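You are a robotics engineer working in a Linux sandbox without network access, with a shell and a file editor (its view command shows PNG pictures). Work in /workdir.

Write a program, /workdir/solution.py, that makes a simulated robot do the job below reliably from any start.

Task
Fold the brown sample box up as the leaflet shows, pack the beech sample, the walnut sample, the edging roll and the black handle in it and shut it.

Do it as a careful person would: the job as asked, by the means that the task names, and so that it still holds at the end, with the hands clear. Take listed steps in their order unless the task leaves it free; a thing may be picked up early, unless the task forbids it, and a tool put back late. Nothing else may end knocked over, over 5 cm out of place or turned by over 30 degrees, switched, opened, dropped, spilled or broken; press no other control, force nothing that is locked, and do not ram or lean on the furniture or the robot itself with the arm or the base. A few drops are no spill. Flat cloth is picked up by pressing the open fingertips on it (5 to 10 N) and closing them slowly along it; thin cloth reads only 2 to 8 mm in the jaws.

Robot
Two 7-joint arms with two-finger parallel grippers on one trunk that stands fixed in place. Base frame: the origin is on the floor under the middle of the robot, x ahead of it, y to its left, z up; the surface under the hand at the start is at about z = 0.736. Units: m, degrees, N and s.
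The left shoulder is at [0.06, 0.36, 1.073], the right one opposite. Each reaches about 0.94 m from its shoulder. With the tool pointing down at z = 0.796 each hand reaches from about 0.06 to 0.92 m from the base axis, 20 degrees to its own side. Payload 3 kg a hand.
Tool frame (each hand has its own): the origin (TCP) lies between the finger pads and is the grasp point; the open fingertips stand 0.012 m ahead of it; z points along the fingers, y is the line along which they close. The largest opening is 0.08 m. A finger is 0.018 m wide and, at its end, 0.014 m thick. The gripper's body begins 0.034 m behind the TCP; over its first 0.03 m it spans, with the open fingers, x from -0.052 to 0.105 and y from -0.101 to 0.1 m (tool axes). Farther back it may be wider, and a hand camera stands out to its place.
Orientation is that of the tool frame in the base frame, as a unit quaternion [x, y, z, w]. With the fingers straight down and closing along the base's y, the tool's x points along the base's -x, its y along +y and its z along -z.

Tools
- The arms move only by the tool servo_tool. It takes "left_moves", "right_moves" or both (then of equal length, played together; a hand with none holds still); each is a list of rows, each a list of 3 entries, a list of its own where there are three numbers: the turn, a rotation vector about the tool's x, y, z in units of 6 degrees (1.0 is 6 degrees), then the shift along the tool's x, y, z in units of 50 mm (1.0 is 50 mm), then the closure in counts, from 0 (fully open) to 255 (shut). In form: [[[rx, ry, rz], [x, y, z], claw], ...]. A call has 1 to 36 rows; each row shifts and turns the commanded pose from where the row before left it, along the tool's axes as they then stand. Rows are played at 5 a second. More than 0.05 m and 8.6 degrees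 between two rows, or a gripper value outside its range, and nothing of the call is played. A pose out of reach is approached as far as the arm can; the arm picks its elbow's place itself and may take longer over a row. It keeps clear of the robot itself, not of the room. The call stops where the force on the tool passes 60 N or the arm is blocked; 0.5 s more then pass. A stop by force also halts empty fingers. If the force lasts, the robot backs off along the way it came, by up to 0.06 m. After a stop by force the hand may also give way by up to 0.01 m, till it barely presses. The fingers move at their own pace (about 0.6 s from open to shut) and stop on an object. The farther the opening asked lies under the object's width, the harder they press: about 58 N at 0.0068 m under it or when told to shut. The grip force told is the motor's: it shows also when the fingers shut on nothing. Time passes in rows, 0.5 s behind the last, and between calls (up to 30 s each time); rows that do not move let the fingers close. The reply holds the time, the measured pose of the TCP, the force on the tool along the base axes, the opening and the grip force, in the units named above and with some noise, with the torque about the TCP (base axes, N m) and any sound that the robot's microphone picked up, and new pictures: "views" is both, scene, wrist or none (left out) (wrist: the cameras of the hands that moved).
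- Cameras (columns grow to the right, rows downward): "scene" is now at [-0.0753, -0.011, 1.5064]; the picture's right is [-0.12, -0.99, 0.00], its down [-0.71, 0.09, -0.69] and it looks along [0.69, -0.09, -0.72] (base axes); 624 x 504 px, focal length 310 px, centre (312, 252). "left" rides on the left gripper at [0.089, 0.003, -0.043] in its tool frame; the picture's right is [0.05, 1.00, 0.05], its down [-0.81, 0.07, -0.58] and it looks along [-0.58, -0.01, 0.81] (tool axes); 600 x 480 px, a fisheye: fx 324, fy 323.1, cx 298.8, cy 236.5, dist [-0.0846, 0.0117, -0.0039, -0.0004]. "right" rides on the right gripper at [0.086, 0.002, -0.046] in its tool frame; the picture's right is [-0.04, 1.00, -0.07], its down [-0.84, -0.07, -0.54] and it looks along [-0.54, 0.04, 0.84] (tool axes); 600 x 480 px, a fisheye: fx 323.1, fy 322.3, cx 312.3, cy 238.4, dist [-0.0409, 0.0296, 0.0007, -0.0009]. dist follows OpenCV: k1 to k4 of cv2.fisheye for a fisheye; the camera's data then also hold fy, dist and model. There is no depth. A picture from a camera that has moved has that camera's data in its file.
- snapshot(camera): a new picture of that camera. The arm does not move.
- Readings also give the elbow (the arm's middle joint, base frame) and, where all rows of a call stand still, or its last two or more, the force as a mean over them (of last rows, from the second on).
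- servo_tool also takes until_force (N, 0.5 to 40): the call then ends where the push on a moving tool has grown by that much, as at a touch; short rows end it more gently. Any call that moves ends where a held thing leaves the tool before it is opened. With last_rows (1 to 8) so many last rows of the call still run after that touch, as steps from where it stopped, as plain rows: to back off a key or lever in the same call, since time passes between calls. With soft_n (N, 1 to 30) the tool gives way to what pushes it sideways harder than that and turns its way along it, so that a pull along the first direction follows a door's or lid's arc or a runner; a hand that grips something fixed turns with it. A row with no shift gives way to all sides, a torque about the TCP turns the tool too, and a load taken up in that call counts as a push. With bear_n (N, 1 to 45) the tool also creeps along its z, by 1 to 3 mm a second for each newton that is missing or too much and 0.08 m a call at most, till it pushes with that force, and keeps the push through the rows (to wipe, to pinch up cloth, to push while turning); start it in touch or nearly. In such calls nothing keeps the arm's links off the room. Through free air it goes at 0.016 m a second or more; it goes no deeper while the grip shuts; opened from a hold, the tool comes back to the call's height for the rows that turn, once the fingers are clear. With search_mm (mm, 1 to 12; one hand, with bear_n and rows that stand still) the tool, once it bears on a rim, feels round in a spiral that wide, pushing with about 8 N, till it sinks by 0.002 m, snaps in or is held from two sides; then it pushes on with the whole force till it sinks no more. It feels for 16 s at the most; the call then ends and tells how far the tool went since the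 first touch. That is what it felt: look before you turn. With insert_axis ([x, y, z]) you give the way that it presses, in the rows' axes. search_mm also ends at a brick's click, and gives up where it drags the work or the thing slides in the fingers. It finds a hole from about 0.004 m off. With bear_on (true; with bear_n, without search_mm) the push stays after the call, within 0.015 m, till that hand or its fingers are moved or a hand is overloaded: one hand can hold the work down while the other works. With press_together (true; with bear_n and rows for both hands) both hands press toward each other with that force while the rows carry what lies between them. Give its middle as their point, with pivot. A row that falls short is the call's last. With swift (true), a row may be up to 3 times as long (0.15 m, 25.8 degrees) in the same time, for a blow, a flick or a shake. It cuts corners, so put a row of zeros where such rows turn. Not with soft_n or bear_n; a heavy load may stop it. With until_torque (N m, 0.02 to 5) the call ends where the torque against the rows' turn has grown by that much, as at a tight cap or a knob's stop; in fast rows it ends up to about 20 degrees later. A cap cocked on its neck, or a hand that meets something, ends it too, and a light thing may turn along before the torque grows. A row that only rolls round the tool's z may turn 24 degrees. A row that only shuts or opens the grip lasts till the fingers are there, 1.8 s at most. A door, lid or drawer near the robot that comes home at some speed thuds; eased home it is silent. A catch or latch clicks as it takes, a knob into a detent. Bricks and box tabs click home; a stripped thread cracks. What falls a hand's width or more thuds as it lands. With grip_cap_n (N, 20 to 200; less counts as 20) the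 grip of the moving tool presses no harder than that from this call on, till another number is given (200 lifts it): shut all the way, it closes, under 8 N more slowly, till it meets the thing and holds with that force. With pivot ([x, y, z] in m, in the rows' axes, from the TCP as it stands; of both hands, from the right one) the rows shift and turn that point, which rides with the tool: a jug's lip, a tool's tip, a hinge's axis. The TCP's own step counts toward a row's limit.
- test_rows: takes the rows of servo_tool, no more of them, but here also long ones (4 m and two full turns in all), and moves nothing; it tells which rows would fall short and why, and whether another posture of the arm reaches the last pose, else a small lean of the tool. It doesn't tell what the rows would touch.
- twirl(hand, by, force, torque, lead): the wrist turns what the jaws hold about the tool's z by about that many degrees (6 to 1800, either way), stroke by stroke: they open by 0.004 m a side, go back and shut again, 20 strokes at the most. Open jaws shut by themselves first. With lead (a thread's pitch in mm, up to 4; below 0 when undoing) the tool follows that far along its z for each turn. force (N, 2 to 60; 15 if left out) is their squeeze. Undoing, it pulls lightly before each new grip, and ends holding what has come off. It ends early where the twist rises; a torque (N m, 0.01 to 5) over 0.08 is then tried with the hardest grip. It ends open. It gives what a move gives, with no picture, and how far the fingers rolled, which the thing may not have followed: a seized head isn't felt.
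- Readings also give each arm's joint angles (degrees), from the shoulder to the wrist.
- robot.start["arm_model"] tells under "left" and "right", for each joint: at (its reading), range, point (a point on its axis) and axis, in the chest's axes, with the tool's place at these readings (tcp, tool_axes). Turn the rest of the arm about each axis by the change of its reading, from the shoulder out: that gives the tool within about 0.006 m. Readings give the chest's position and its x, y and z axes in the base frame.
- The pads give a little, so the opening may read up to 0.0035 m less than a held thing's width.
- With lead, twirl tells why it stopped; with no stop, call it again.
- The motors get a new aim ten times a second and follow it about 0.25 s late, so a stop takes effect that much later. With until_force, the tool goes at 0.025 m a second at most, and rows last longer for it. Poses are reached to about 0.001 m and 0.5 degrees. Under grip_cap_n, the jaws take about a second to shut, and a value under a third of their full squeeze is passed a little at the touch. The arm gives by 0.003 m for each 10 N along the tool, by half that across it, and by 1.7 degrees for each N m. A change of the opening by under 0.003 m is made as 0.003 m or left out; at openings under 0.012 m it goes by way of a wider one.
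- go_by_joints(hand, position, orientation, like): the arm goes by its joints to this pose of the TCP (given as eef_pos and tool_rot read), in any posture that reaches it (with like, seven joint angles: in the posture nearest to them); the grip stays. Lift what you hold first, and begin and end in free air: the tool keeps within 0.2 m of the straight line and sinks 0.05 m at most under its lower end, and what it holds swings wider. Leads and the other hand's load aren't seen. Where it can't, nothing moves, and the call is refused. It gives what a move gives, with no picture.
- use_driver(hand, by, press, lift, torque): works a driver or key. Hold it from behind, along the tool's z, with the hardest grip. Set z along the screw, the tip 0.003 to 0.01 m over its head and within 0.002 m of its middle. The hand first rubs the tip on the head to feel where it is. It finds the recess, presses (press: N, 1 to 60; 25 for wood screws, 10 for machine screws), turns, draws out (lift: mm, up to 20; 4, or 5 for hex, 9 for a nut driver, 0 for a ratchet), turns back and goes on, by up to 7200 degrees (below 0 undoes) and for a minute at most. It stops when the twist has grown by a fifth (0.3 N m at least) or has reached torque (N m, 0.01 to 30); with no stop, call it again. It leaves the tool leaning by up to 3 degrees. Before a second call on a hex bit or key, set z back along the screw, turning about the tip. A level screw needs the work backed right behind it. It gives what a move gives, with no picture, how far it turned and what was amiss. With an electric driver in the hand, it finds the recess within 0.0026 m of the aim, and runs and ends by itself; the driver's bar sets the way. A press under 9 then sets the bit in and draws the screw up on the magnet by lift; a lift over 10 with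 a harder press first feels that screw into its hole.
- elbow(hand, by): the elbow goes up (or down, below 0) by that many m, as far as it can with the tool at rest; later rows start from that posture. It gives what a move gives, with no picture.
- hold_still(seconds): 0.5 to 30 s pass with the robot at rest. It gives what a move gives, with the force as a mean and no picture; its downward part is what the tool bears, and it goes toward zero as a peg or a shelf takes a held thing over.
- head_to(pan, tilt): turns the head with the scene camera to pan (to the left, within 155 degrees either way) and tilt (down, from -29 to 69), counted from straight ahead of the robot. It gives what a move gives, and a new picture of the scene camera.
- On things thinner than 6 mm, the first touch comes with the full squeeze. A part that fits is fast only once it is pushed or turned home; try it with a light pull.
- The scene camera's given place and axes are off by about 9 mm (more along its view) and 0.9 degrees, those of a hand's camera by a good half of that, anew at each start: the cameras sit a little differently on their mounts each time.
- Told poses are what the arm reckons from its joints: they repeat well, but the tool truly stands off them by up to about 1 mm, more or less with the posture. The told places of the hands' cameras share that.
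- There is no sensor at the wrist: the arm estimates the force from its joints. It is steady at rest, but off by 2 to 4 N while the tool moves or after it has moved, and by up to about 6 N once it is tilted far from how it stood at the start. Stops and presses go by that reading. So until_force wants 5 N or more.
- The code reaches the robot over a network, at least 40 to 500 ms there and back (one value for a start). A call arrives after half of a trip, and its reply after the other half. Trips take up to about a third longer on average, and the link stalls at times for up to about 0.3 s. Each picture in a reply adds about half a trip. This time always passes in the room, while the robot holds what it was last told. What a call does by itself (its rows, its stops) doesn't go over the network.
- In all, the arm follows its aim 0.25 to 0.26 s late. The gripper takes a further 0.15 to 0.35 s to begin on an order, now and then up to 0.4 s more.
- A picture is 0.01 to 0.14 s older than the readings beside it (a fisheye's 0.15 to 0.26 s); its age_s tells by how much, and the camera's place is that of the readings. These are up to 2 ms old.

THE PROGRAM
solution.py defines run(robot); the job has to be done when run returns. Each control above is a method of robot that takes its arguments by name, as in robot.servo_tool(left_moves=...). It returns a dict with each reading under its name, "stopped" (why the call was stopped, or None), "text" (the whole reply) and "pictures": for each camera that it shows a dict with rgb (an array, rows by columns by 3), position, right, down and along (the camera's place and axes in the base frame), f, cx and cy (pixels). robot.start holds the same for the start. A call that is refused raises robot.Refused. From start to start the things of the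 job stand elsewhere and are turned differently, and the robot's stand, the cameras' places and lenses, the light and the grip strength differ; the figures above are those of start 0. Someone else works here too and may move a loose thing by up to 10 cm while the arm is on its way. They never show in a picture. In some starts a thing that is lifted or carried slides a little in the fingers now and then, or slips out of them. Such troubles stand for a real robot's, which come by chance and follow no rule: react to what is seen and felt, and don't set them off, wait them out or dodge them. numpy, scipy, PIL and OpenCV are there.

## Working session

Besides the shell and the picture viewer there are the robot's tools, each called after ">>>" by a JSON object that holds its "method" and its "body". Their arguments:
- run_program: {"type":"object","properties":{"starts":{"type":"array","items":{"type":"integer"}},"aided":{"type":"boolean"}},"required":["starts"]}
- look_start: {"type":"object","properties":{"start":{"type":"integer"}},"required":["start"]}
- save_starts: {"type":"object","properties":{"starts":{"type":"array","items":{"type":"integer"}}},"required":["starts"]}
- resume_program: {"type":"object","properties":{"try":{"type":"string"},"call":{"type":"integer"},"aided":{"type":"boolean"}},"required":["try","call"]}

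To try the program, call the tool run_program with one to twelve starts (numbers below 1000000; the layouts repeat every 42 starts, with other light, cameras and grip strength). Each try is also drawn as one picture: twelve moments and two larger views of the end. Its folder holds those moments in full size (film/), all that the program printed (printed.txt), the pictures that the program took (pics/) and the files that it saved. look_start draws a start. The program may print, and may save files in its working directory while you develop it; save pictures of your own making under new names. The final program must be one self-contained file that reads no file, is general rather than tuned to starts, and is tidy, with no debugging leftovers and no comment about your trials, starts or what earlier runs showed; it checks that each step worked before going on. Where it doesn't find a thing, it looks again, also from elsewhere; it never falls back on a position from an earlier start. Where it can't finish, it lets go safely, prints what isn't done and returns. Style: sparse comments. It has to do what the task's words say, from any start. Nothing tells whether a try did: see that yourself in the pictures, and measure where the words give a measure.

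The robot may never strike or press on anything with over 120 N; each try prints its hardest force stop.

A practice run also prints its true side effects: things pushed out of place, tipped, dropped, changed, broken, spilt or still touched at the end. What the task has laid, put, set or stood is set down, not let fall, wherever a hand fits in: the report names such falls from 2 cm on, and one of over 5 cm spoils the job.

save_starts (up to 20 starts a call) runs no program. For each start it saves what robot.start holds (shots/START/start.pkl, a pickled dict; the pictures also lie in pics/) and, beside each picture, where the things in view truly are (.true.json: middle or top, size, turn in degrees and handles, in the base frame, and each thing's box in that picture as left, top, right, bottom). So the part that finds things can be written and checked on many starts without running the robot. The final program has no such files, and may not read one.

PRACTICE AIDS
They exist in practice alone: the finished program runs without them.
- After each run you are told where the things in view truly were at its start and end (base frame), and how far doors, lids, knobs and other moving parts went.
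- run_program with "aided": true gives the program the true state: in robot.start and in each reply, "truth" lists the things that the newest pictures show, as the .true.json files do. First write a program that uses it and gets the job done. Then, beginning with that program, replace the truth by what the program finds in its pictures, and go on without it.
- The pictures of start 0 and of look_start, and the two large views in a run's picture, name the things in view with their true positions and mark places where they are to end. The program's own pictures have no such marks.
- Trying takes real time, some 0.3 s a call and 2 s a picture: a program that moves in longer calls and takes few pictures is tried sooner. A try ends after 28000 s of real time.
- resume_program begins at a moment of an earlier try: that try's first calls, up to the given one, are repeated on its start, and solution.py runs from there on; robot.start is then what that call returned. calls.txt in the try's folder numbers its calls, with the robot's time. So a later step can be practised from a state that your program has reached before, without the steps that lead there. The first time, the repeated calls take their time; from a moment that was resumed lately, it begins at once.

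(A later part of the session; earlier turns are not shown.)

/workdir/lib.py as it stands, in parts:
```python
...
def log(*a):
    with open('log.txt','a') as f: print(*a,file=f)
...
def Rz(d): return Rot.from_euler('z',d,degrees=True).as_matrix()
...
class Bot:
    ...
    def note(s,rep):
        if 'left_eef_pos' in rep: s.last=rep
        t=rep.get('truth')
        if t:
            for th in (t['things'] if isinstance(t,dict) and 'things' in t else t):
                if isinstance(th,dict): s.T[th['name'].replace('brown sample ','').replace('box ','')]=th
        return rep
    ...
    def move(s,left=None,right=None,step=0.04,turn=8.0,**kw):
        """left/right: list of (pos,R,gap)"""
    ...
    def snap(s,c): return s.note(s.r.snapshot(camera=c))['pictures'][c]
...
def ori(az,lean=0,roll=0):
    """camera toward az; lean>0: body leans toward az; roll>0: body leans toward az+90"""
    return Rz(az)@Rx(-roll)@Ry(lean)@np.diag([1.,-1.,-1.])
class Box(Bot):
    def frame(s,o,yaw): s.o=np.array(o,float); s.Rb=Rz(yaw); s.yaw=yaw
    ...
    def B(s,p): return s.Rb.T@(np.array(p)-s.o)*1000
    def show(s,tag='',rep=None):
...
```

```bash
cd /workdir; dev/p | sed 's/| l e[^|]*|/|/'
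```

```text
== /workdir/runs/015_start0
wait t=51 Ls=132.3 | box [ 0 -1 1] y-0 t0 | r e[-1.3 -0.4 -0.3] F[-5. -0.7 -0.6] g40.0
back t=53 Ls=72.6 | box [ 0 -1 1] y-0 t0 | r e[ 0.1 -0. 0.1] F[ 0.1 -0.8 0.1] g40.0
wait t=58 Ls=131.9 | box [ 0 -1 1] y-0 t0 | r e[-1.1 -0.1 0.3] F[-4.9 -0.5 -0.2] g40.0
back t=60 Ls=76.8 | box [ 0 -1 1] y-0 t0 | r e[0.2 0.1 0.4] F[-0.6 0.7 -0.5] g40.0
wait t=68 Ls=132.4 | box [ 0 -1 1] y-0 t0 | r e[-0.9 -0.4 -0.5] F[-5.3 -0.8 0. ] g40.0
back t=69 Ls=78.5 | box [ 0 -1 1] y-0 t0 | r e[ 0.5 0.4 -0.1] F[ 0.6 -0. 0.6] g40.0
wait t=83 Ls=132.3 | box [ 0 -2 1] y-0 t0 | r e[-0.8 -0.6 -0.2] F[-4.6 0.8 -0.3] g40.0
back t=85 Ls=78.7 | box [ 0 -2 1] y-0 t0 | r e[-0.4 -0.9 0.6] F[-1.1 -0.6 1.1] g40.0
wait t=117 Ls=131.6 | box [ 0 -2 1] y-0 t0 | r e[-0.5 -1.2 0.3] F[-3.9 -1.2 0.5] g40.0
back t=119 Ls=78.7 | box [ 0 -2 1] y-0 t0 | r e[ 0.3 -0.8 1. ] F[-0. 0.1 0.1] g40.0
wait t=181 Ls=131.3 | box [ 0 -2 1] y-0 t0 | r e[-0.8 -1.2 0.5] F[-4.5 -0. 0.9] g40.0
back t=183 Ls=78.7 | box [ 0 -2 1] y-0 t0 | r e[ 0.3 -0.7 0.5] F[ 0. -0.3 0.4] g40.0
free t=213 Ls=78.7 | box [ 0 -2 1] y-0 t0 | r e[ 0.1 -0.8 0.4] F[-0. -0.6 0.4] g40.0
free t=244 Ls=78.6 | box [ 0 -3 1] y-0 t0 | r e[ 0.1 -0.8 0.4] F[-0. -0.6 0.4] g40.0
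free t=274 Ls=78.6 | box [ 0 -3 1] y-0 t0 | r e[ 0.1 -0.9 0.4] F[-0.1 -0.6 0.5] g40.0
```

```bash
cd /workdir; cat >> lib.py <<'E'
PIV={'box':None,'right side':(86.5,0),'left side':(-86.5,0),'front wall':(0,-81.6),'back wall':(0,81.6)}
FLAT={'lid':(0,130.8),'lid flap':(0,284.1),'wall top':(0,-130.5),'inner wall':(0,-137.4)}
def true_pose(rep):
    T={t['name'].replace('brown sample ','').replace('box ',''):t for t in rep.get('truth') or []}
    if 'box' not in T: return None
    A=[(0,0)];B=[T['box']['centre'][:2]]
    for k,v in PIV.items():
        if v and k in T: A.append(v);B.append(T[k]['pivot'][:2])
    A=np.array(A)/1000;B=np.array(B); y0=T['box']['yaw']
    mid=[np.array(T[k][f][:2]) for k in ('lid','lid flap','wall top','inner wall','front wall','back wall') if k in T for f in ('pivot','centre')]
    from scipy.optimize import least_squares
    def res(x):
        R=Rz(x[2])[:2,:2]
        return np.r_[((B-x[:2])@R-A).ravel(),[((m-x[:2])@R)[0] for m in mid],(x[2]-y0)*0.001]*1000
    return least_squares(res,[*B[0],y0]).x
def reframe(b,z=None):
    x=true_pose(b.last); old=b.B([x[0],x[1],0])[:2]; dy=x[2]-b.yaw
    b.frame([x[0],x[1],b.o[2] if z is None else z],x[2]); log('frame',np.round(x,4),'moved',np.round(old,1),round(dy,2))
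E
cat > solution.py <<'E'
import sys,os
sys.path.insert(0,'/workdir')
from lib import *
H={1:'left',-1:'right'}
def out(s): return 0 if s>0 else 180
def run(robot):
    b=Box(robot); b.frame([0.551,0.012,0.7358],82.35)
    W=b.W
    b.move(left=[W([0,60,100],ori(45),80),W([0,60,8],ori(45),80),W([0,60,0],ori(45),80)]); b.show('press')
    b.frame([0.56,0.10,0.7358],90)
    b.move(left=[W([0,60,0],ori(45),80)],step=0.01,turn=3); b.show('drag')
    b.move(left=[W([0,60,60],ori(45),80)]); reframe(b)
    for s in (-1,1):
        h,o=H[s],H[-s]
        Rh=ori(out(-s),15); at=(0,-s*24,12); R=ori(90)
        b.move(**{o:[W([-s*120,0,70],ori(out(-s)),60)]})
        b.move(**{h:[W([s*150,0,70],R,20,at)]})
        b.move(**{o:[W([-s*25,0,60],Rh,60,(9,0,12)),W([-s*25,0,10],Rh,60,(9,0,12))],h:[W([s*145,0,20],R,20,at),W([s*145,0,5],R,20,at)]})
        b.move(**{o:[W([-s*25,0,-7],Rh,60,(9,0,12))],h:[W([s*143,0,-0.5],R,20,at)]},step=0.005); b.show('hold')
        pre=4; r=49.2-pre
        b.move(**{h:[W([s*(86.5+r),0,-0.3],R,None,at)]},step=0.003); b.show('pre')
        b.move(**{h:[W([s*(86.5+r*np.cos(t)+4*np.sin(t)),0,r*np.sin(t)-t*2],ori(90,0,-s*np.degrees(t)*0.3),None,at) for t in np.radians(np.arange(6,61,6))]}); b.show('lift')
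        b.move(**{h:[W([s*150,0,40],ori(90,0,-s*15),None,at)]},step=0.015); b.show('back')
        b.move(**{o:[W([-s*25,0,60],Rh,60,(9,0,12))],h:[W([s*150,0,70],R,None,at)]}); reframe(b)
    both=lambda f,**kw: b.move(**{h:f(s) for s,h in H.items()},**kw)
    at=(-9,0,12)
    both(lambda s:[W([s*160,0,70],ori(out(s),0),70,at),W([s*145,0,18],ori(out(s),20),70,at)]); b.show('ready')
    b.snap('left'); b.snap('right')
    for a in (40,60,80,100,115,125,133):
        t=np.radians(a); r=40
        both(lambda s:[W([s*(86.5+r*np.cos(t)+1.5*np.sin(t)-1.5),0,1.5+r*np.sin(t)-1.5*np.cos(t)],ori(out(s),min(30,a*.5)),70,at)],step=0.006); b.show('a%d'%a)
    b.note(robot.hold_still(seconds=7))
    both(lambda s:[W([s*86,0,42],ori(out(s),30),70,at),W([s*125,0,42],ori(out(s),30),70,at)],step=0.01); b.show('back'); reframe(b)
    b.snap('scene')
E
```

```text
(no output)
```

>>> {"method": "run_program", "body": {"starts": [0], "aided": true}}

```text
start 0: the program ran to its end; ended at 59 s after 32 calls; force stops 0; side effects: none; picture: runs/016_start0/film.png
truly, at the start (base frame, m): brown sample box middle [0.551, 0.012, 0.737], turned 82.0 degrees; beech sample middle [0.739, -0.143, 0.745], turned -3.0 degrees; brown sample box inside top [0.549, 0.012, 0.738], turned 82.0 degrees; walnut sample middle [0.663, -0.218, 0.745], turned 61.0 degrees; edging roll middle [0.682, -0.309, 0.746], turned -154.0 degrees; black handle middle [0.889, -0.161, 0.742], turned 94.0 degrees; brown sample box right side middle [0.566, 0.122, 0.737], turned to 0.0 degrees (shut 90.0, open 0.0); brown sample box right front ear middle [0.672, 0.108, 0.737], turned to -0.0 degrees (shut 90.0, open 0.0); brown sample box right back ear middle [0.461, 0.136, 0.737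], turned to 0.0 degrees (shut 90.0, open 0.0); brown sample box front wall middle [0.656, -0.002, 0.737], turned to -0.0 degrees (shut 90.0, open 0.0); brown sample box wall top middle [0.684, -0.006, 0.737], turned to -0.0 degrees (shut 90.0, open 0.0); brown sample box back wall middle [0.445, 0.026, 0.737], turned to -0.0 degrees (shut 90.0, open 0.0); brown sample box inner wall middle [0.711, -0.01, 0.737], turned to 0.0 degrees (shut 90.0, open 0.0); brown sample box left side middle [0.536, -0.098, 0.737], turned to 0.0 degrees (shut 90.0, open 0.0); brown sample box left front ear middle [0.643, -0.112, 0.737], turned to -0.0 degrees (shut 90.0, open 0.0); brown sample box right lid wing middle [0.356, 0.14, 0.737], turned to 0.0 degrees (shut 90.0, open 0.0)
truly, at the end (base frame, m): brown sample box middle [0.553, 0.037, 0.737], turned 84.0 degrees; beech sample middle [0.739, -0.143, 0.745], turned -3.0 degrees; brown sample box inside top [0.552, 0.037, 0.739], turned 84.0 degrees; walnut sample middle [0.663, -0.218, 0.745], turned 61.0 degrees; black handle middle [0.889, -0.161, 0.742], turned 94.0 degrees; brown sample box left side middle [0.541, -0.072, 0.746], turned to 21.3 degrees (shut 90.0, open 0.0); brown sample box right side middle [0.565, 0.146, 0.746], turned to 21.9 degrees (shut 90.0, open 0.0); brown sample box left back ear middle [0.436, -0.06, 0.746], turned to 0.0 degrees (shut 90.0, open 0.0); brown sample box right back ear middle [0.46, 0.157, 0.746], turned to 0.1 degrees (shut 90.0, open 0.0); brown sample box right front ear middle [0.672, 0.134, 0.746], turned to 0.0 degrees (shut 90.0, open 0.0); brown sample box left front ear middle [0.648, -0.083, 0.746], turned to 0.0 degrees (shut 90.0, open 0.0); brown sample box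 front wall middle [0.659, 0.026, 0.737], turned to 0.0 degrees (shut 90.0, open 0.0); brown sample box back wall middle [0.448, 0.049, 0.737], turned to -0.0 degrees (shut 90.0, open 0.0); brown sample box wall top middle [0.687, 0.022, 0.737], turned to -0.0 degrees (shut 90.0, open 0.0); brown sample box inner wall middle [0.714, 0.019, 0.737], turned to 0.0 degrees (shut 90.0, open 0.0); brown sample box left lid wing middle [0.333, -0.04, 0.737], turned to 0.0 degrees (shut 90.0, open 0.0)
truly, parts that move: brown sample box right side turns from 90 (shut) to 0 (open) degrees: 0 at the start, 0 to 52.7 on the way, 21.9 at the end; brown sample box right front ear turns from 90 (shut) to 0 (open) degrees: -0 at the start, -0 to -0 on the way, 0 at the end; brown sample box right back ear turns from 90 (shut) to 0 (open) degrees: 0 at the start, 0 to 0.1 on the way, 0.1 at the end; brown sample box front wall turns from 90 (shut) to 0 (open) degrees: -0 at the start, -0 to -0 on the way, 0 at the end; brown sample box wall top turns from 90 (shut) to 0 (open) degrees: -0 at the start, -0 to -0 on the way, -0 at the end; brown sample box back wall turns from 90 (shut) to 0 (open) degrees: -0 at the start, -0 to -0 on the way, -0 at the end; brown sample box inner wall turns from 90 (shut) to 0 (open) degrees: 0 at the start, 0 to 0 on the way, 0 at the end; brown sample box left side turns from 90 (shut) to 0 (open) degrees: 0 at the start, 0 to 51.9 on the way, 21.3 at the end
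```

```bash
cd /workdir; dev/p
```

```text
== /workdir/runs/016_start0
press t=3 | box [0 0 1] y-0 t0 | l e[ 0.4 -0.1 3.6] F[3.9 1.6 8.4] g79.8 | r e[-0.1 0.2 0.2] F[-1.1 1.1 1. ] g80.1
drag t=5 | box [-62 7 1] y-6 t0 | l e[-3.5 -1.1 3.6] F[-5.5 0.9 7.8] g79.8 | r e[-0.2 0.2 0.1] F[-0.8 1.4 0.1] g80.1
frame [ 0.5532  0.038  83.5807] moved [-62.    6.8] -6.42
hold t=14 | box [ 0 -1 1] y0 t0 | l e[-0.9 -0.3 9.5] F[ 3.7 5.9 23.4] g59.6 | r e[-0.2 -0.2 0.7] F[-1. -0.4 0.9] g20.2
pre t=15 | box [ 0 -1 1] y0 t0 | l e[-0.8 -0.4 9.5] F[ 3.7 5.5 23.1] g59.6 | r e[-3.5 -0.2 0.4] F[-8.9 -0.9 2.6] g19.6
lift t=18 Ls=51.9 | box [ 0 -1 1] y0 t0 | l e[-0.7 -0.4 9.5] F[ 4.3 5.2 23.1] g59.6 | r e[-4. -0.2 2.2] F[-10.6 2.5 4.1] g19.6
back t=19 Ls=21.7 | box [ 0 -1 1] y0 t0 | l e[-0.8 -0.4 9.5] F[ 3.5 5.2 23. ] g59.6 | r e[0.5 0.5 0.2] F[-0.7 -1.2 0.3] g20.2
frame [ 0.5536  0.038  83.6199] moved [ 0.  -0.4] 0.04
hold t=30 Ls=21.7 | box [0 0 1] y0 t0 | l e[-0.5 -0.3 1.3] F[0.4 1.6 1.4] g19.9 | r e[ 0.1 -0.8 9.8] F[-7.1 6. 22.6] g60.2
pre t=31 Ls=21.7 | box [0 0 1] y0 t0 | l e[ 2.8 -0.4 1.3] F[10.3 0.7 2.4] g19.3 | r e[ 0.2 -0.8 9.8] F[-6.9 5.8 22.5] g60.2
lift t=34 Rs=52.7 Ls=21.7 | box [0 0 1] y0 t0 | l e[ 3. -0.2 2. ] F[10.3 4.3 5.9] g19.3 | r e[ 0.1 -0.9 9.8] F[-8. 5.7 23.6] g60.2
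back t=35 Rs=22.4 Ls=21.7 | box [0 0 1] y0 t0 | l e[-0.9 -0.4 -0.3] F[ 0.2 -0.6 -0.9] g19.9 | r e[ 0.2 -0.9 9.8] F[-7.3 5.7 22.4] g60.2
frame [ 0.5538  0.038  83.6069] moved [ 0.  -0.2] -0.01
ready t=40 Rs=22.4 Ls=21.7 | box [0 0 1] y0 t0 | l e[-0.2 -0.9 -0.7] F[ 0.1 -1.3 -1.2] g70.0 | r e[-0.8 -0.7 -0.7] F[-0.7 -0.6 0.7] g70.3
a40 t=43 Rs=21.9 Ls=21.3 | box [-1 1 1] y0 t0 | l e[-0.4 -0.5 -0.1] F[ 0.7 -0.3 -1. ] g70.0 | r e[-0.1 0. 0.5] F[-0.3 -0. -0.5] g70.3
a60 t=44 Rs=21.9 Ls=21.3 | box [-1 1 1] y0 t0 | l e[-0.1 0.1 -0.4] F[-0.4 -0.3 -1.9] g70.0 | r e[-0.7 -0.6 0.4] F[-1.3 -0.2 -0.4] g70.3
a80 t=45 Rs=21.9 Ls=21.3 | box [-1 1 1] y0 t0 | l e[ 0.6 0.4 -0.8] F[ 0.9 -0.6 -2.1] g70.0 | r e[-0.2 -0.1 0.4] F[-1.2 0.5 0.1] g70.3
a100 t=46 Rs=21.9 Ls=21.3 | box [-1 1 1] y0 t0 | l e[ 0.2 0. -0.7] F[ 0.7 -1. -1. ] g70.0 | r e[-0.4 -0. 0.7] F[-1.6 -0.2 -0.8] g70.3
a115 t=47 Rs=21.9 Ls=21.3 | box [-1 1 1] y0 t0 | l e[-0.3 -0.4 -0.4] F[ 1. -0.7 -1. ] g70.0 | r e[-0.1 -0.1 0.2] F[ 0.3 0. -1.1] g70.3
a125 t=48 Rs=21.9 Ls=21.3 | box [-1 1 1] y0 t0 | l e[-0.3 0. -0.3] F[ 0.4 -1.7 -1.6] g70.0 | r e[-0.2 -0.2 0.5] F[-1.4 -0.6 -0.4] g70.3
a133 t=49 Rs=21.9 Ls=21.3 | box [-1 1 1] y0 t0 | l e[-0.2 0.1 -0.6] F[ 0.4 -0.1 -1.9] g70.0 | r e[-0.1 -0. 0.4] F[-1.5 0.5 0. ] g70.3
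back t=58 Rs=21.9 Ls=21.3 | box [-1 1 1] y0 t0 | l e[-0.6 0.4 0. ] F[ 0.4 -0.9 -0.1] g70.0 | r e[ 0.4 -0. 1.2] F[ 0.2 -0.9 0.4] g70.3
frame [ 0.5532  0.0371 83.6875] moved [-0.9  0.5] 0.08
```

```bash
cd /workdir; cp solution.py dev/sides1.py; cat > solution.py <<'E'
import sys,os
sys.path.insert(0,'/workdir')
from lib import *
def run(robot):
    b=Box(robot); x=true_pose(robot.start); z=b.T['box']['foot_top_z'][0]+0.0005; b.frame([x[0],x[1],z],x[2])
    W=b.W; az=180-x[2]
    for name,R,gap,at,dz in [('flat',ori(az),80,(0,0,12),1.5),('flat',ori(az),80,(0,0,12),-4),('l20',ori(az,20),80,(9,0,12),-1),('l-40',ori(az,-40),80,(-9,0,12),-2),('r15',ori(az,0,15),0,(0,-14,12),0)]:
        b.move(left=[W([0,60,60],R,gap,at),W([0,60,8],R,gap,at),W([0,60,dz],R,gap,at)]); b.show(name)
        b.move(left=[W([30,60,dz],R,gap,at)],step=0.003); b.show('drag')
        b.move(left=[W([0,60,dz],R,gap,at)],step=0.003); b.show('drag')
        b.move(left=[W([0,60,40],R,gap,at)]); reframe(b)
    R=ori(az)
    b.move(left=[W([200,60,60],R,80),W([200,60,4],R),W([200,60,-7],R)]); b.show('table')
    b.move(left=[W([230,60,-7],R)],step=0.003); b.show('drag')
    b.move(left=[W([200,60,-7],R)],step=0.003); b.show('drag')
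E
```

```text
(no output)
```

>>> {"method": "run_program", "body": {"starts": [0,1], "aided": true}}

```text
start 0: the program crashed; ended at 44 s after 22 calls; force stops 1, the hardest at 63 N; side effects: none; picture: runs/017_start0/film.png
truly, at the start (base frame, m): brown sample box middle [0.551, 0.012, 0.737], turned 82.0 degrees; beech sample middle [0.739, -0.143, 0.745], turned -3.0 degrees; brown sample box inside top [0.549, 0.012, 0.738], turned 82.0 degrees; walnut sample middle [0.663, -0.218, 0.745], turned 61.0 degrees; edging roll middle [0.682, -0.309, 0.746], turned -154.0 degrees; black handle middle [0.889, -0.161, 0.742], turned 94.0 degrees; brown sample box right side middle [0.566, 0.122, 0.737], turned to 0.0 degrees (shut 90.0, open 0.0); brown sample box right front ear middle [0.672, 0.108, 0.737], turned to -0.0 degrees (shut 90.0, open 0.0); brown sample box right back ear middle [0.461, 0.136, 0.737], turned to 0.0 degrees (shut 90.0, open 0.0); brown sample box front wall middle [0.656, -0.002, 0.737], turned to -0.0 degrees (shut 90.0, open 0.0); brown sample box wall top middle [0.684, -0.006, 0.737], turned to -0.0 degrees (shut 90.0, open 0.0); brown sample box back wall middle [0.445, 0.026, 0.737], turned to -0.0 degrees (shut 90.0, open 0.0); brown sample box inner wall middle [0.711, -0.01, 0.737], turned to 0.0 degrees (shut 90.0, open 0.0); brown sample box left side middle [0.536, -0.098, 0.737], turned to 0.0 degrees (shut 90.0, open 0.0); brown sample box left front ear middle [0.643, -0.112, 0.737], turned to -0.0 degrees (shut 90.0, open 0.0); brown sample box right lid wing middle [0.356, 0.14, 0.737], turned to 0.0 degrees (shut 90.0, open 0.0)
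truly, at the end (base frame, m): brown sample box middle [0.562, 0.025, 0.737], turned 82.0 degrees; beech sample middle [0.739, -0.143, 0.745], turned -3.0 degrees; brown sample box inside top [0.56, 0.025, 0.739], turned 82.0 degrees; walnut sample middle [0.663, -0.218, 0.745], turned 61.0 degrees; edging roll middle [0.682, -0.309, 0.746], turned -154.0 degrees; black handle middle [0.889, -0.161, 0.742], turned 94.0 degrees; brown sample box right back ear middle [0.471, 0.149, 0.737], turned to 0.1 degrees (shut 90.0, open 0.0); brown sample box right side middle [0.576, 0.135, 0.737], turned to 0.1 degrees (shut 90.0, open 0.0); brown sample box right lid wing middle [0.366, 0.152, 0.737], turned to 0.0 degrees (shut 90.0, open 0.0); brown sample box right front ear middle [0.683, 0.121, 0.737], turned to 0.0 degrees (shut 90.0, open 0.0); brown sample box back wall middle [0.456, 0.039, 0.737], turned to 0.0 degrees (shut 90.0, open 0.0); brown sample box lid middle [0.356, 0.052, 0.737], turned to -0.0 degrees (shut 90.0, open 0.0); brown sample box front wall middle [0.667, 0.011, 0.737], turned to 0.0 degrees (shut 90.0, open 0.0); brown sample box wall top middle [0.695, 0.007, 0.737], turned to 0.0 degrees (shut 90.0, open 0.0); brown sample box inner wall middle [0.722, 0.004, 0.737], turned to -0.0 degrees (shut 90.0, open 0.0); brown sample box left back ear middle [0.442, -0.072, 0.737], turned to 0.1 degrees (shut 90.0, open 0.0)
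truly, parts that move: brown sample box right side turns from 90 (shut) to 0 (open) degrees: 0 at the start, 0 to 0.1 on the way, 0.1 at the end; brown sample box right front ear turns from 90 (shut) to 0 (open) degrees: -0 at the start, -0 to -0 on the way, 0 at the end; brown sample box right back ear turns from 90 (shut) to 0 (open) degrees: 0 at the start, 0 to 0.1 on the way, 0.1 at the end; brown sample box front wall turns from 90 (shut) to 0 (open) degrees: -0 at the start, -0 to 0.1 on the way, 0 at the end; brown sample box wall top turns from 90 (shut) to 0 (open) degrees: -0 at the start, -0 to -0 on the way, 0 at the end; brown sample box back wall turns from 90 (shut) to 0 (open) degrees: -0 at the start, -0 to -0 on the way, 0 at the end; brown sample box inner wall turns from 90 (shut) to 0 (open) degrees: 0 at the start, 0 to 0 on the way, -0 at the end; brown sample box left side turns from 90 (shut) to 0 (open) degrees: 0 at the start, 0 to 0.1 on the way, 0.1 at the end
Traceback (most recent call last):
  File "solution.py", line 13, in run
    b.move(left=[W([200,60,60],R,80),W([200,60,4],R),W([200,60,-7],R)]); b.show('table')
    ~~~~~~^^^^^^^^^^^^^^^^^^^^^^^^^^^^^^^^^^^^^^^^^^^^^^^^^^^^^^^^^^^^^
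  File "/workdir/lib.py", line 56, in move
    s.show('stop'); s.snap('scene'); raise Stop(rep['stopped'])
                                     ^^^^^^^^^^^^^^^^^^^^^^^^^^
lib.Stop: stopped in row 8 (left hand): the force on the tool passed its limit at 63 N (the readings are from after the stop); the commanded pose is now the measured one

start 1: the program crashed; ended at 11 s after 6 calls; force stops 1, the hardest at 71 N; side effects: sb box is still touched; picture: runs/017_start1/film.png
truly, at the start (base frame, m): brown sample box middle [0.561, 0.126, 0.74], turned 78.0 degrees; beech sample middle [0.806, 0.046, 0.748], turned 2.0 degrees; brown sample box inside top [0.56, 0.127, 0.741], turned 78.0 degrees; walnut sample middle [0.561, -0.17, 0.748], turned 31.0 degrees; edging roll middle [0.692, -0.074, 0.749], turned -14.0 degrees; black handle middle [0.825, -0.092, 0.744], turned -87.0 degrees; brown sample box left front ear middle [0.644, -0.004, 0.74], turned to -0.0 degrees (shut 90.0, open 0.0); brown sample box right back ear middle [0.48, 0.256, 0.74], turned to 0.0 degrees (shut 90.0, open 0.0); brown sample box right lid wing middle [0.375, 0.268, 0.74], turned to 0.0 degrees (shut 90.0, open 0.0); brown sample box back wall middle [0.457, 0.148, 0.74], turned to -0.0 degrees (shut 90.0, open 0.0); brown sample box right side middle [0.584, 0.235, 0.74], turned to 0.0 degrees (shut 90.0, open 0.0); brown sample box lid middle [0.358, 0.168, 0.74], turned to -0.0 degrees (shut 90.0, open 0.0); brown sample box left side middle [0.539, 0.017, 0.74], turned to 0.0 degrees (shut 90.0, open 0.0); large grommet cover middle [0.624, -0.51, 0.756], turned -89.0 degrees; large grommet middle [0.709, -0.509, 0.753], turned -89.0 degrees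; aerial coupler middle [0.554, -0.499, 0.757], turned -89.0 degrees
truly, at the end (base frame, m): brown sample box middle [0.563, 0.126, 0.74], turned 78.0 degrees; beech sample middle [0.806, 0.046, 0.748], turned 2.0 degrees; brown sample box inside top [0.561, 0.126, 0.741], turned 78.0 degrees; walnut sample middle [0.561, -0.17, 0.748], turned 31.0 degrees; edging roll middle [0.692, -0.074, 0.749], turned -14.0 degrees; black handle middle [0.825, -0.092, 0.744], turned -87.0 degrees; brown sample box back wall middle [0.459, 0.147, 0.74], turned to 0.0 degrees (shut 90.0, open 0.0); brown sample box right back ear middle [0.482, 0.256, 0.74], turned to 0.0 degrees (shut 90.0, open 0.0); brown sample box left back ear middle [0.437, 0.039, 0.74], turned to 0.1 degrees (shut 90.0, open 0.0); brown sample box right side middle [0.585, 0.235, 0.74], turned to 0.0 degrees (shut 90.0, open 0.0); brown sample box left side middle [0.54, 0.017, 0.74], turned to 0.0 degrees (shut 90.0, open 0.0); brown sample box lid middle [0.36, 0.168, 0.74], turned to -0.0 degrees (shut 90.0, open 0.0); brown sample box front wall middle [0.667, 0.104, 0.74], turned to 0.0 degrees (shut 90.0, open 0.0); brown sample box right lid wing middle [0.377, 0.267, 0.74], turned to 0.0 degrees (shut 90.0, open 0.0); brown sample box left lid wing middle [0.336, 0.07, 0.74], turned to 0.0 degrees (shut 90.0, open 0.0); brown sample box wall top middle [0.694, 0.099, 0.74], turned to -0.0 degrees (shut 90.0, open 0.0)
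truly, parts that move: brown sample box left front ear turns from 90 (shut) to 0 (open) degrees: -0 at the start, -0 to -0 on the way, -0 at the end; brown sample box right back ear turns from 90 (shut) to 0 (open) degrees: 0 at the start, 0 to 0 on the way, 0 at the end; brown sample box right lid wing turns from 90 (shut) to 0 (open) degrees: 0 at the start, 0 to 0 on the way, 0 at the end; brown sample box back wall turns from 90 (shut) to 0 (open) degrees: -0 at the start, -0 to -0 on the way, 0 at the end; brown sample box right side turns from 90 (shut) to 0 (open) degrees: 0 at the start, 0 to 0 on the way, 0 at the end; brown sample box lid turns from 90 (shut) to 0 (open) degrees: -0 at the start, -0 to -0 on the way, -0 at the end; brown sample box left side turns from 90 (shut) to 0 (open) degrees: 0 at the start, 0 to 0 on the way, 0 at the end; brown sample box left back ear turns from 90 (shut) to 0 (open) degrees: 0 at the start, 0 to 0.1 on the way, 0.1 at the end
Traceback (most recent call last):
  File "solution.py", line 8, in run
    b.move(left=[W([0,60,60],R,gap,at),W([0,60,8],R,gap,at),W([0,60,dz],R,gap,at)]); b.show(name)
    ~~~~~~^^^^^^^^^^^^^^^^^^^^^^^^^^^^^^^^^^^^^^^^^^^^^^^^^^^^^^^^^^^^^^^^^^^^^^^^^
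  File "/workdir/lib.py", line 56, in move
    s.show('stop'); s.snap('scene'); raise Stop(rep['stopped'])
                                     ^^^^^^^^^^^^^^^^^^^^^^^^^^
lib.Stop: stopped in row 4 (left hand): the force on the tool passed its limit at 71 N (the readings are from after the stop); the commanded pose is now the measured one
```

```bash
cd /workdir; dev/p 2 | sed 's/| r e.*//' | grep -v frame
```

```text
== /workdir/runs/017_start0
flat t=2 | box [0 0 2] y-0 t0 | l e[-0.7 -0.2 2.5] F[3. 2.8 4.6] g79.8 
drag t=5 | box [ 7 -1 2] y-0 t0 | l e[-0.9 0.3 2.4] F[-3.2 1.9 5.1] g79.8 
drag t=8 | box [ 2 -1 2] y-0 t0 | l e[ 0.9 -0.7 2.3] F[4.9 0.2 6.9] g79.8 
flat t=10 | box [0 0 2] y-0 t0 | l e[-0.9 -0.2 7.8] F[ 3.3 7.1 17.1] g80.1 
drag t=12 | box [ 9 -1 2] y-0 t0 | l e[-6.8 -0.6 7.9] F[-11.6 3.6 13.9] g79.2 
drag t=15 | box [ 3 -2 2] y-0 t0 | l e[ 3.1 -2.5 7.7] F[11.3 2.8 19. ] g79.5 
l20 t=18 | box [0 0 2] y-0 t0 | l e[-0.4 -0.3 5. ] F[ 3.9 2.9 12.6] g80.1 
drag t=21 | box [18 -1 2] y-0 t0 | l e[-4.8 -0.1 5.4] F[-4.9 4.8 18.7] g79.5 
drag t=23 | box [ 5 -2 2] y1 t0 | l e[ 2.8 -1.2 5. ] F[10.8 -0.8 11.9] g80.1 
l-40 t=27 | box [0 0 2] y0 t0 | l e[-1.4 0.1 4.5] F[-0.3 4.9 11.7] g80.1 
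drag t=30 | box [19 -1 2] y0 t0 | l e[-4.7 -0.5 4.6] F[-9. 1.4 6.9] g79.5 
drag t=32 | box [ 5 -2 2] y-1 t0 | l e[ 3. -3.7 4.7] F[ 8.1 -1.6 10.7] g80.1 
r15 t=36 | box [0 0 2] y-0 t0 | l e[-0.1 0.2 2.7] F[2.6 2.7 7.8] g0.0 
drag t=38 | box [18 -2 2] y-0 t0 | l e[-3.5 -0.2 3.3] F[-6.9 1.2 8.5] g0.0 
drag t=41 | box [-1 -2 2] y-0 t0 | l e[ 1.8 -1.6 3. ] F[ 6.8 -1. 6.8] g0.0 
STOP stopped in row 8 (left hand): the force on the tool passed its limit at 63 N (the readings are from after the 
stop t=44 | box [0 0 2] y-0 t0 | l e[0. 0. 0.] F[-0.6 0.4 -1.2] g79.8 
== /workdir/runs/017_start1
flat t=3 | box [0 0 2] y-0 t0 | l e[ 0.1 -0.2 1.3] F[ 0.6 -0.1 4.9] g80.1 
drag t=6 | box [11 -2 2] y-0 t0 | l e[0.2 0.2 1.3] F[-2.1 1.1 4. ] g80.1 
drag t=8 | box [ 0 -2 2] y-0 t0 | l e[-0.3 0.1 1.3] F[1.5 0.1 1.2] g80.1 
STOP stopped in row 4 (left hand): the force on the tool passed its limit at 71 N (the readings are from after the 
stop t=11 | box [0 0 2] y-0 t0 | l e[0. 0. 0.] F[-1.5 -0.4 0.3] g80.1 
```

```bash
cd /workdir; ls; cat lib.py; ls dev runs; cat dev/sides1.py
```

```text
__pycache__
dev
lib.py
pics
runs
shots
solution.py
start0
import numpy as np, pickle, time
from scipy.spatial.transform import Rotation as Rot
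np.set_printoptions(precision=4, suppress=True, linewidth=200)
def log(*a):
    with open('log.txt','a') as f: print(*a,file=f)
class Stop(Exception): pass
HANDS=('left','right')
def Rz(d): return Rot.from_euler('z',d,degrees=True).as_matrix()
def Rx(d): return Rot.from_euler('x',d,degrees=True).as_matrix()
def Ry(d): return Rot.from_euler('y',d,degrees=True).as_matrix()
DOWN=np.diag([-1.,1.,-1.])
class Bot:
    def __init__(s,robot):
        s.r=robot; s.last=robot.start; s.T={}
        s.cmd={}; s.gap={}
        for h in HANDS:
            s.cmd[h]=s.pose(h); s.gap[h]=s.last[h+'_finger_gap']
        s.note(robot.start)
    def note(s,rep):
        if 'left_eef_pos' in rep: s.last=rep
        t=rep.get('truth')
        if t:
            for th in (t['things'] if isinstance(t,dict) and 'things' in t else t):
                if isinstance(th,dict): s.T[th['name'].replace('brown sample ','').replace('box ','')]=th
        return rep
    def pose(s,h): return np.array(s.last[h+'_eef_pos']),Rot.from_quat(s.last[h+'_tool_rot']).as_matrix()
    def force(s,h): return np.array(s.last[h+'_force'])
    def move(s,left=None,right=None,step=0.04,turn=8.0,**kw):
        """left/right: list of (pos,R,gap)"""
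        P={h:p for h,p in (('left',left),('right',right)) if p is not None}
        cur={h:(*s.cmd[h],s.gap[h]) for h in P}
        rows={h:[] for h in P}
        n=max(len(p) for p in P.values())
        for i in range(n):
            tg={}
            k=1
            for h,p in P.items():
                w=p[min(i,len(p)-1)]
                w=tuple(cur[h][j] if (j>=len(w) or w[j] is None) else w[j] for j in range(3))
                tg[h]=(np.array(w[0],float),w[1],w[2])
                k=max(k,int(np.ceil(np.linalg.norm(tg[h][0]-cur[h][0])/step-1e-6)),int(np.ceil(np.degrees(Rot.from_matrix(cur[h][1].T@w[1]).magnitude())/turn-1e-6)))
            for h in P:
                p0,R0,g0=cur[h]; p1,R1,g1=tg[h]
                rv=Rot.from_matrix(R0.T@R1).as_rotvec()/k
                for j in range(k):
                    Rj=R0@Rot.from_rotvec(rv*j).as_matrix()
                    rows[h].append([(np.degrees(rv)/6).tolist(),(Rj.T@(p1-p0)/k/0.05).tolist(),int(round(np.clip(255*(1-g1/0.08),0,255)))])
                cur[h]=tg[h]
        N=len(next(iter(rows.values())))
        for a in range(0,N,36):
            rep=s.note(s.r.servo_tool(**{h+'_moves':rows[h][a:a+36] for h in P},**kw))
            if rep['stopped']:
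                log('STOP',rep['stopped'][:110])
                for h in P: s.cmd[h]=s.pose(h); s.gap[h]=cur[h][2]
                if 'until_force' not in kw and not getattr(s,'lax',0):
                    s.show('stop'); s.snap('scene'); raise Stop(rep['stopped'])
                return rep
        for h in P: s.cmd[h]=cur[h][:2]; s.gap[h]=cur[h][2]
        return rep
    def err(s,h):
        p,R=s.pose(h)
        return (p-s.cmd[h][0])*1000, np.degrees(Rot.from_matrix(R@s.cmd[h][1].T).as_rotvec())
    def snap(s,c): return s.note(s.r.snapshot(camera=c))['pictures'][c]
def project(c,P):
    P=np.asarray(P,float); d=P-np.array(c['position'])
    x,y,z=d@np.array(c['right']),d@np.array(c['down']),d@np.array(c['along'])
    if c.get('model')=='fisheye':
        r=np.hypot(x,y)+1e-12; th=np.arctan2(r,z); k=c['dist']; t2=th*th
        td=th*(1+t2*(k[0]+t2*(k[1]+t2*(k[2]+t2*k[3]))))
        return np.stack([c['cx']+c['f']*td*x/r,c['cy']+c['fy']*td*y/r],-1)
    return np.stack([c['cx']+c['f']*x/z,c['cy']+c['f']*y/z],-1)
def rectify(c,o,u,v,ur,vr,res):
    import cv2
    U,V=np.meshgrid(np.arange(ur[0],ur[1],res),np.arange(vr[0],vr[1],res))
    uv=project(c,np.array(o)+U[...,None]*np.array(u)+V[...,None]*np.array(v)).astype(np.float32)
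    return cv2.remap(np.ascontiguousarray(c['rgb']),uv[...,0],uv[...,1],cv2.INTER_CUBIC)
def gridded(c,o,u,v,ur,vr,res,name,g=0.01,gain=1.0):
    import cv2
    im=np.clip(rectify(c,o,u,v,ur,vr,res).astype(float)*gain,0,255).astype(np.uint8); ov=im.copy()
    for a in np.arange(np.ceil(ur[0]/g),ur[1]/g):
        x=int((a*g-ur[0])/res); cv2.line(ov,(x,0),(x,im.shape[0]),(0,255,255),1)
    for a in np.arange(np.ceil(vr[0]/g),vr[1]/g):
        y=int((a*g-vr[0])/res); cv2.line(ov,(0,y),(im.shape[1],y),(0,255,255),1)
    im=cv2.addWeighted(im,0.8,ov,0.2,0)
    for a in np.arange(np.ceil(ur[0]/g),ur[1]/g): cv2.putText(im,'%d'%round(a*g*1000),(int((a*g-ur[0])/res),12),0,0.35,(255,255,0))
    for a in np.arange(np.ceil(vr[0]/g),vr[1]/g): cv2.putText(im,'%d'%round(a*g*1000),(0,int((a*g-vr[0])/res)),0,0.35,(255,255,0))
    if name: cv2.imwrite(name,im[...,::-1])
    return im
SHORT={'right side':'Rs','left side':'Ls','right front ear':'Rfe','left front ear':'Lfe','right back ear':'Rbe','left back ear':'Lbe','front wall':'F','wall top':'T','inner wall':'I','back wall':'B','lid':'L','right lid wing':'Rw','left lid wing':'Lw','lid flap':'Fl'}
def ori(az,lean=0,roll=0):
    """camera toward az; lean>0: body leans toward az; roll>0: body leans toward az+90"""
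    return Rz(az)@Rx(-roll)@Ry(lean)@np.diag([1.,-1.,-1.])
class Box(Bot):
    def frame(s,o,yaw): s.o=np.array(o,float); s.Rb=Rz(yaw); s.yaw=yaw
    def W(s,p,R,gap=None,at=(0,0,12)):
        R=s.Rb@R
        return (s.o+s.Rb@np.array(p,float)/1000-R@np.array(at,float)/1000,R,None if gap is None else gap/1000)
    def B(s,p): return s.Rb.T@(np.array(p)-s.o)*1000
    def show(s,tag='',rep=None):
        rep=rep or s.last
        T={t['name'].replace('brown sample ','').replace('box ',''):t for t in rep.get('truth') or []}
        out='%-10s t=%.0f '%(tag,s.last['time_s'])+' '.join('%s=%.1f'%(v,T[k]['now']) for k,v in SHORT.items() if k in T and abs(T[k]['now'])>0.5)
        if 'box' in T: out+=' | box %s y%.0f t%.0f'%(np.round(s.B(T['box']['centre'])).astype(int),T['box']['yaw']-s.yaw,T['box']['tilt'])
        for h in HANDS:
            out+=' | %s e%s F%s g%.1f'%(h[0],np.round(s.Rb.T@s.err(h)[0],1),np.round(s.Rb.T@s.force(h),1),s.last[h+'_finger_gap']*1000)
        for k in s.last:
            if 'sound' in k or 'heard' in k: out+=' SOUND '+str(s.last[k])
        log(' '.join(out.split()))
PIV={'box':None,'right side':(86.5,0),'left side':(-86.5,0),'front wall':(0,-81.6),'back wall':(0,81.6)}
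FLAT={'lid':(0,130.8),'lid flap':(0,284.1),'wall top':(0,-130.5),'inner wall':(0,-137.4)}
def true_pose(rep):
    T={t['name'].replace('brown sample ','').replace('box ',''):t for t in rep.get('truth') or []}
    if 'box' not in T: return None
    A=[(0,0)];B=[T['box']['centre'][:2]]
    for k,v in PIV.items():
        if v and k in T: A.append(v);B.append(T[k]['pivot'][:2])
    A=np.array(A)/1000;B=np.array(B); y0=T['box']['yaw']
    mid=[np.array(T[k][f][:2]) for k in ('lid','lid flap','wall top','inner wall','front wall','back wall') if k in T for f in ('pivot','centre')]
    from scipy.optimize import least_squares
    def res(x):
        R=Rz(x[2])[:2,:2]
        return np.r_[((B-x[:2])@R-A).ravel(),[((m-x[:2])@R)[0] for m in mid],(x[2]-y0)*0.001]*1000
    return least_squares(res,[*B[0],y0]).x
def reframe(b,z=None):
    x=true_pose(b.last); old=b.B([x[0],x[1],0])[:2]; dy=x[2]-b.yaw
    b.frame([x[0],x[1],b.o[2] if z is None else z],x[2]); log('frame',np.round(x,4),'moved',np.round(old,1),round(dy,2))
dev:
a.png
b.png
c.png
m.png
m.py
p
sides1.py
tr.py

runs:
004_start0
005_start0
006_start0
007_start0
008_start0
009_start0
010_start0
011_start0
012_start0
013_start0
014_start0
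015_start0
016_start0
017_start0
017_start1
import sys,os
sys.path.insert(0,'/workdir')
from lib import *
H={1:'left',-1:'right'}
def out(s): return 0 if s>0 else 180
def run(robot):
    b=Box(robot); b.frame([0.551,0.012,0.7358],82.35)
    W=b.W
    b.move(left=[W([0,60,100],ori(45),80),W([0,60,8],ori(45),80),W([0,60,0],ori(45),80)]); b.show('press')
    b.frame([0.56,0.10,0.7358],90)
    b.move(left=[W([0,60,0],ori(45),80)],step=0.01,turn=3); b.show('drag')
    b.move(left=[W([0,60,60],ori(45),80)]); reframe(b)
    for s in (-1,1):
        h,o=H[s],H[-s]
        Rh=ori(out(-s),15); at=(0,-s*24,12); R=ori(90)
        b.move(**{o:[W([-s*120,0,70],ori(out(-s)),60)]})
        b.move(**{h:[W([s*150,0,70],R,20,at)]})
        b.move(**{o:[W([-s*25,0,60],Rh,60,(9,0,12)),W([-s*25,0,10],Rh,60,(9,0,12))],h:[W([s*145,0,20],R,20,at),W([s*145,0,5],R,20,at)]})
        b.move(**{o:[W([-s*25,0,-7],Rh,60,(9,0,12))],h:[W([s*143,0,-0.5],R,20,at)]},step=0.005); b.show('hold')
        pre=4; r=49.2-pre
        b.move(**{h:[W([s*(86.5+r),0,-0.3],R,None,at)]},step=0.003); b.show('pre')
        b.move(**{h:[W([s*(86.5+r*np.cos(t)+4*np.sin(t)),0,r*np.sin(t)-t*2],ori(90,0,-s*np.degrees(t)*0.3),None,at) for t in np.radians(np.arange(6,61,6))]}); b.show('lift')
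        b.move(**{h:[W([s*150,0,40],ori(90,0,-s*15),None,at)]},step=0.015); b.show('back')
        b.move(**{o:[W([-s*25,0,60],Rh,60,(9,0,12))],h:[W([s*150,0,70],R,None,at)]}); reframe(b)
    both=lambda f,**kw: b.move(**{h:f(s) for s,h in H.items()},**kw)
    at=(-9,0,12)
    both(lambda s:[W([s*160,0,70],ori(out(s),0),70,at),W([s*145,0,18],ori(out(s),20),70,at)]); b.show('ready')
    b.snap('left'); b.snap('right')
    for a in (40,60,80,100,115,125,133):
        t=np.radians(a); r=40
        both(lambda s:[W([s*(86.5+r*np.cos(t)+1.5*np.sin(t)-1.5),0,1.5+r*np.sin(t)-1.5*np.cos(t)],ori(out(s),min(30,a*.5)),70,at)],step=0.006); b.show('a%d'%a)
    b.note(robot.hold_still(seconds=7))
    both(lambda s:[W([s*86,0,42],ori(out(s),30),70,at),W([s*125,0,42],ori(out(s),30),70,at)],step=0.01); b.show('back'); reframe(b)
    b.snap('scene')
```

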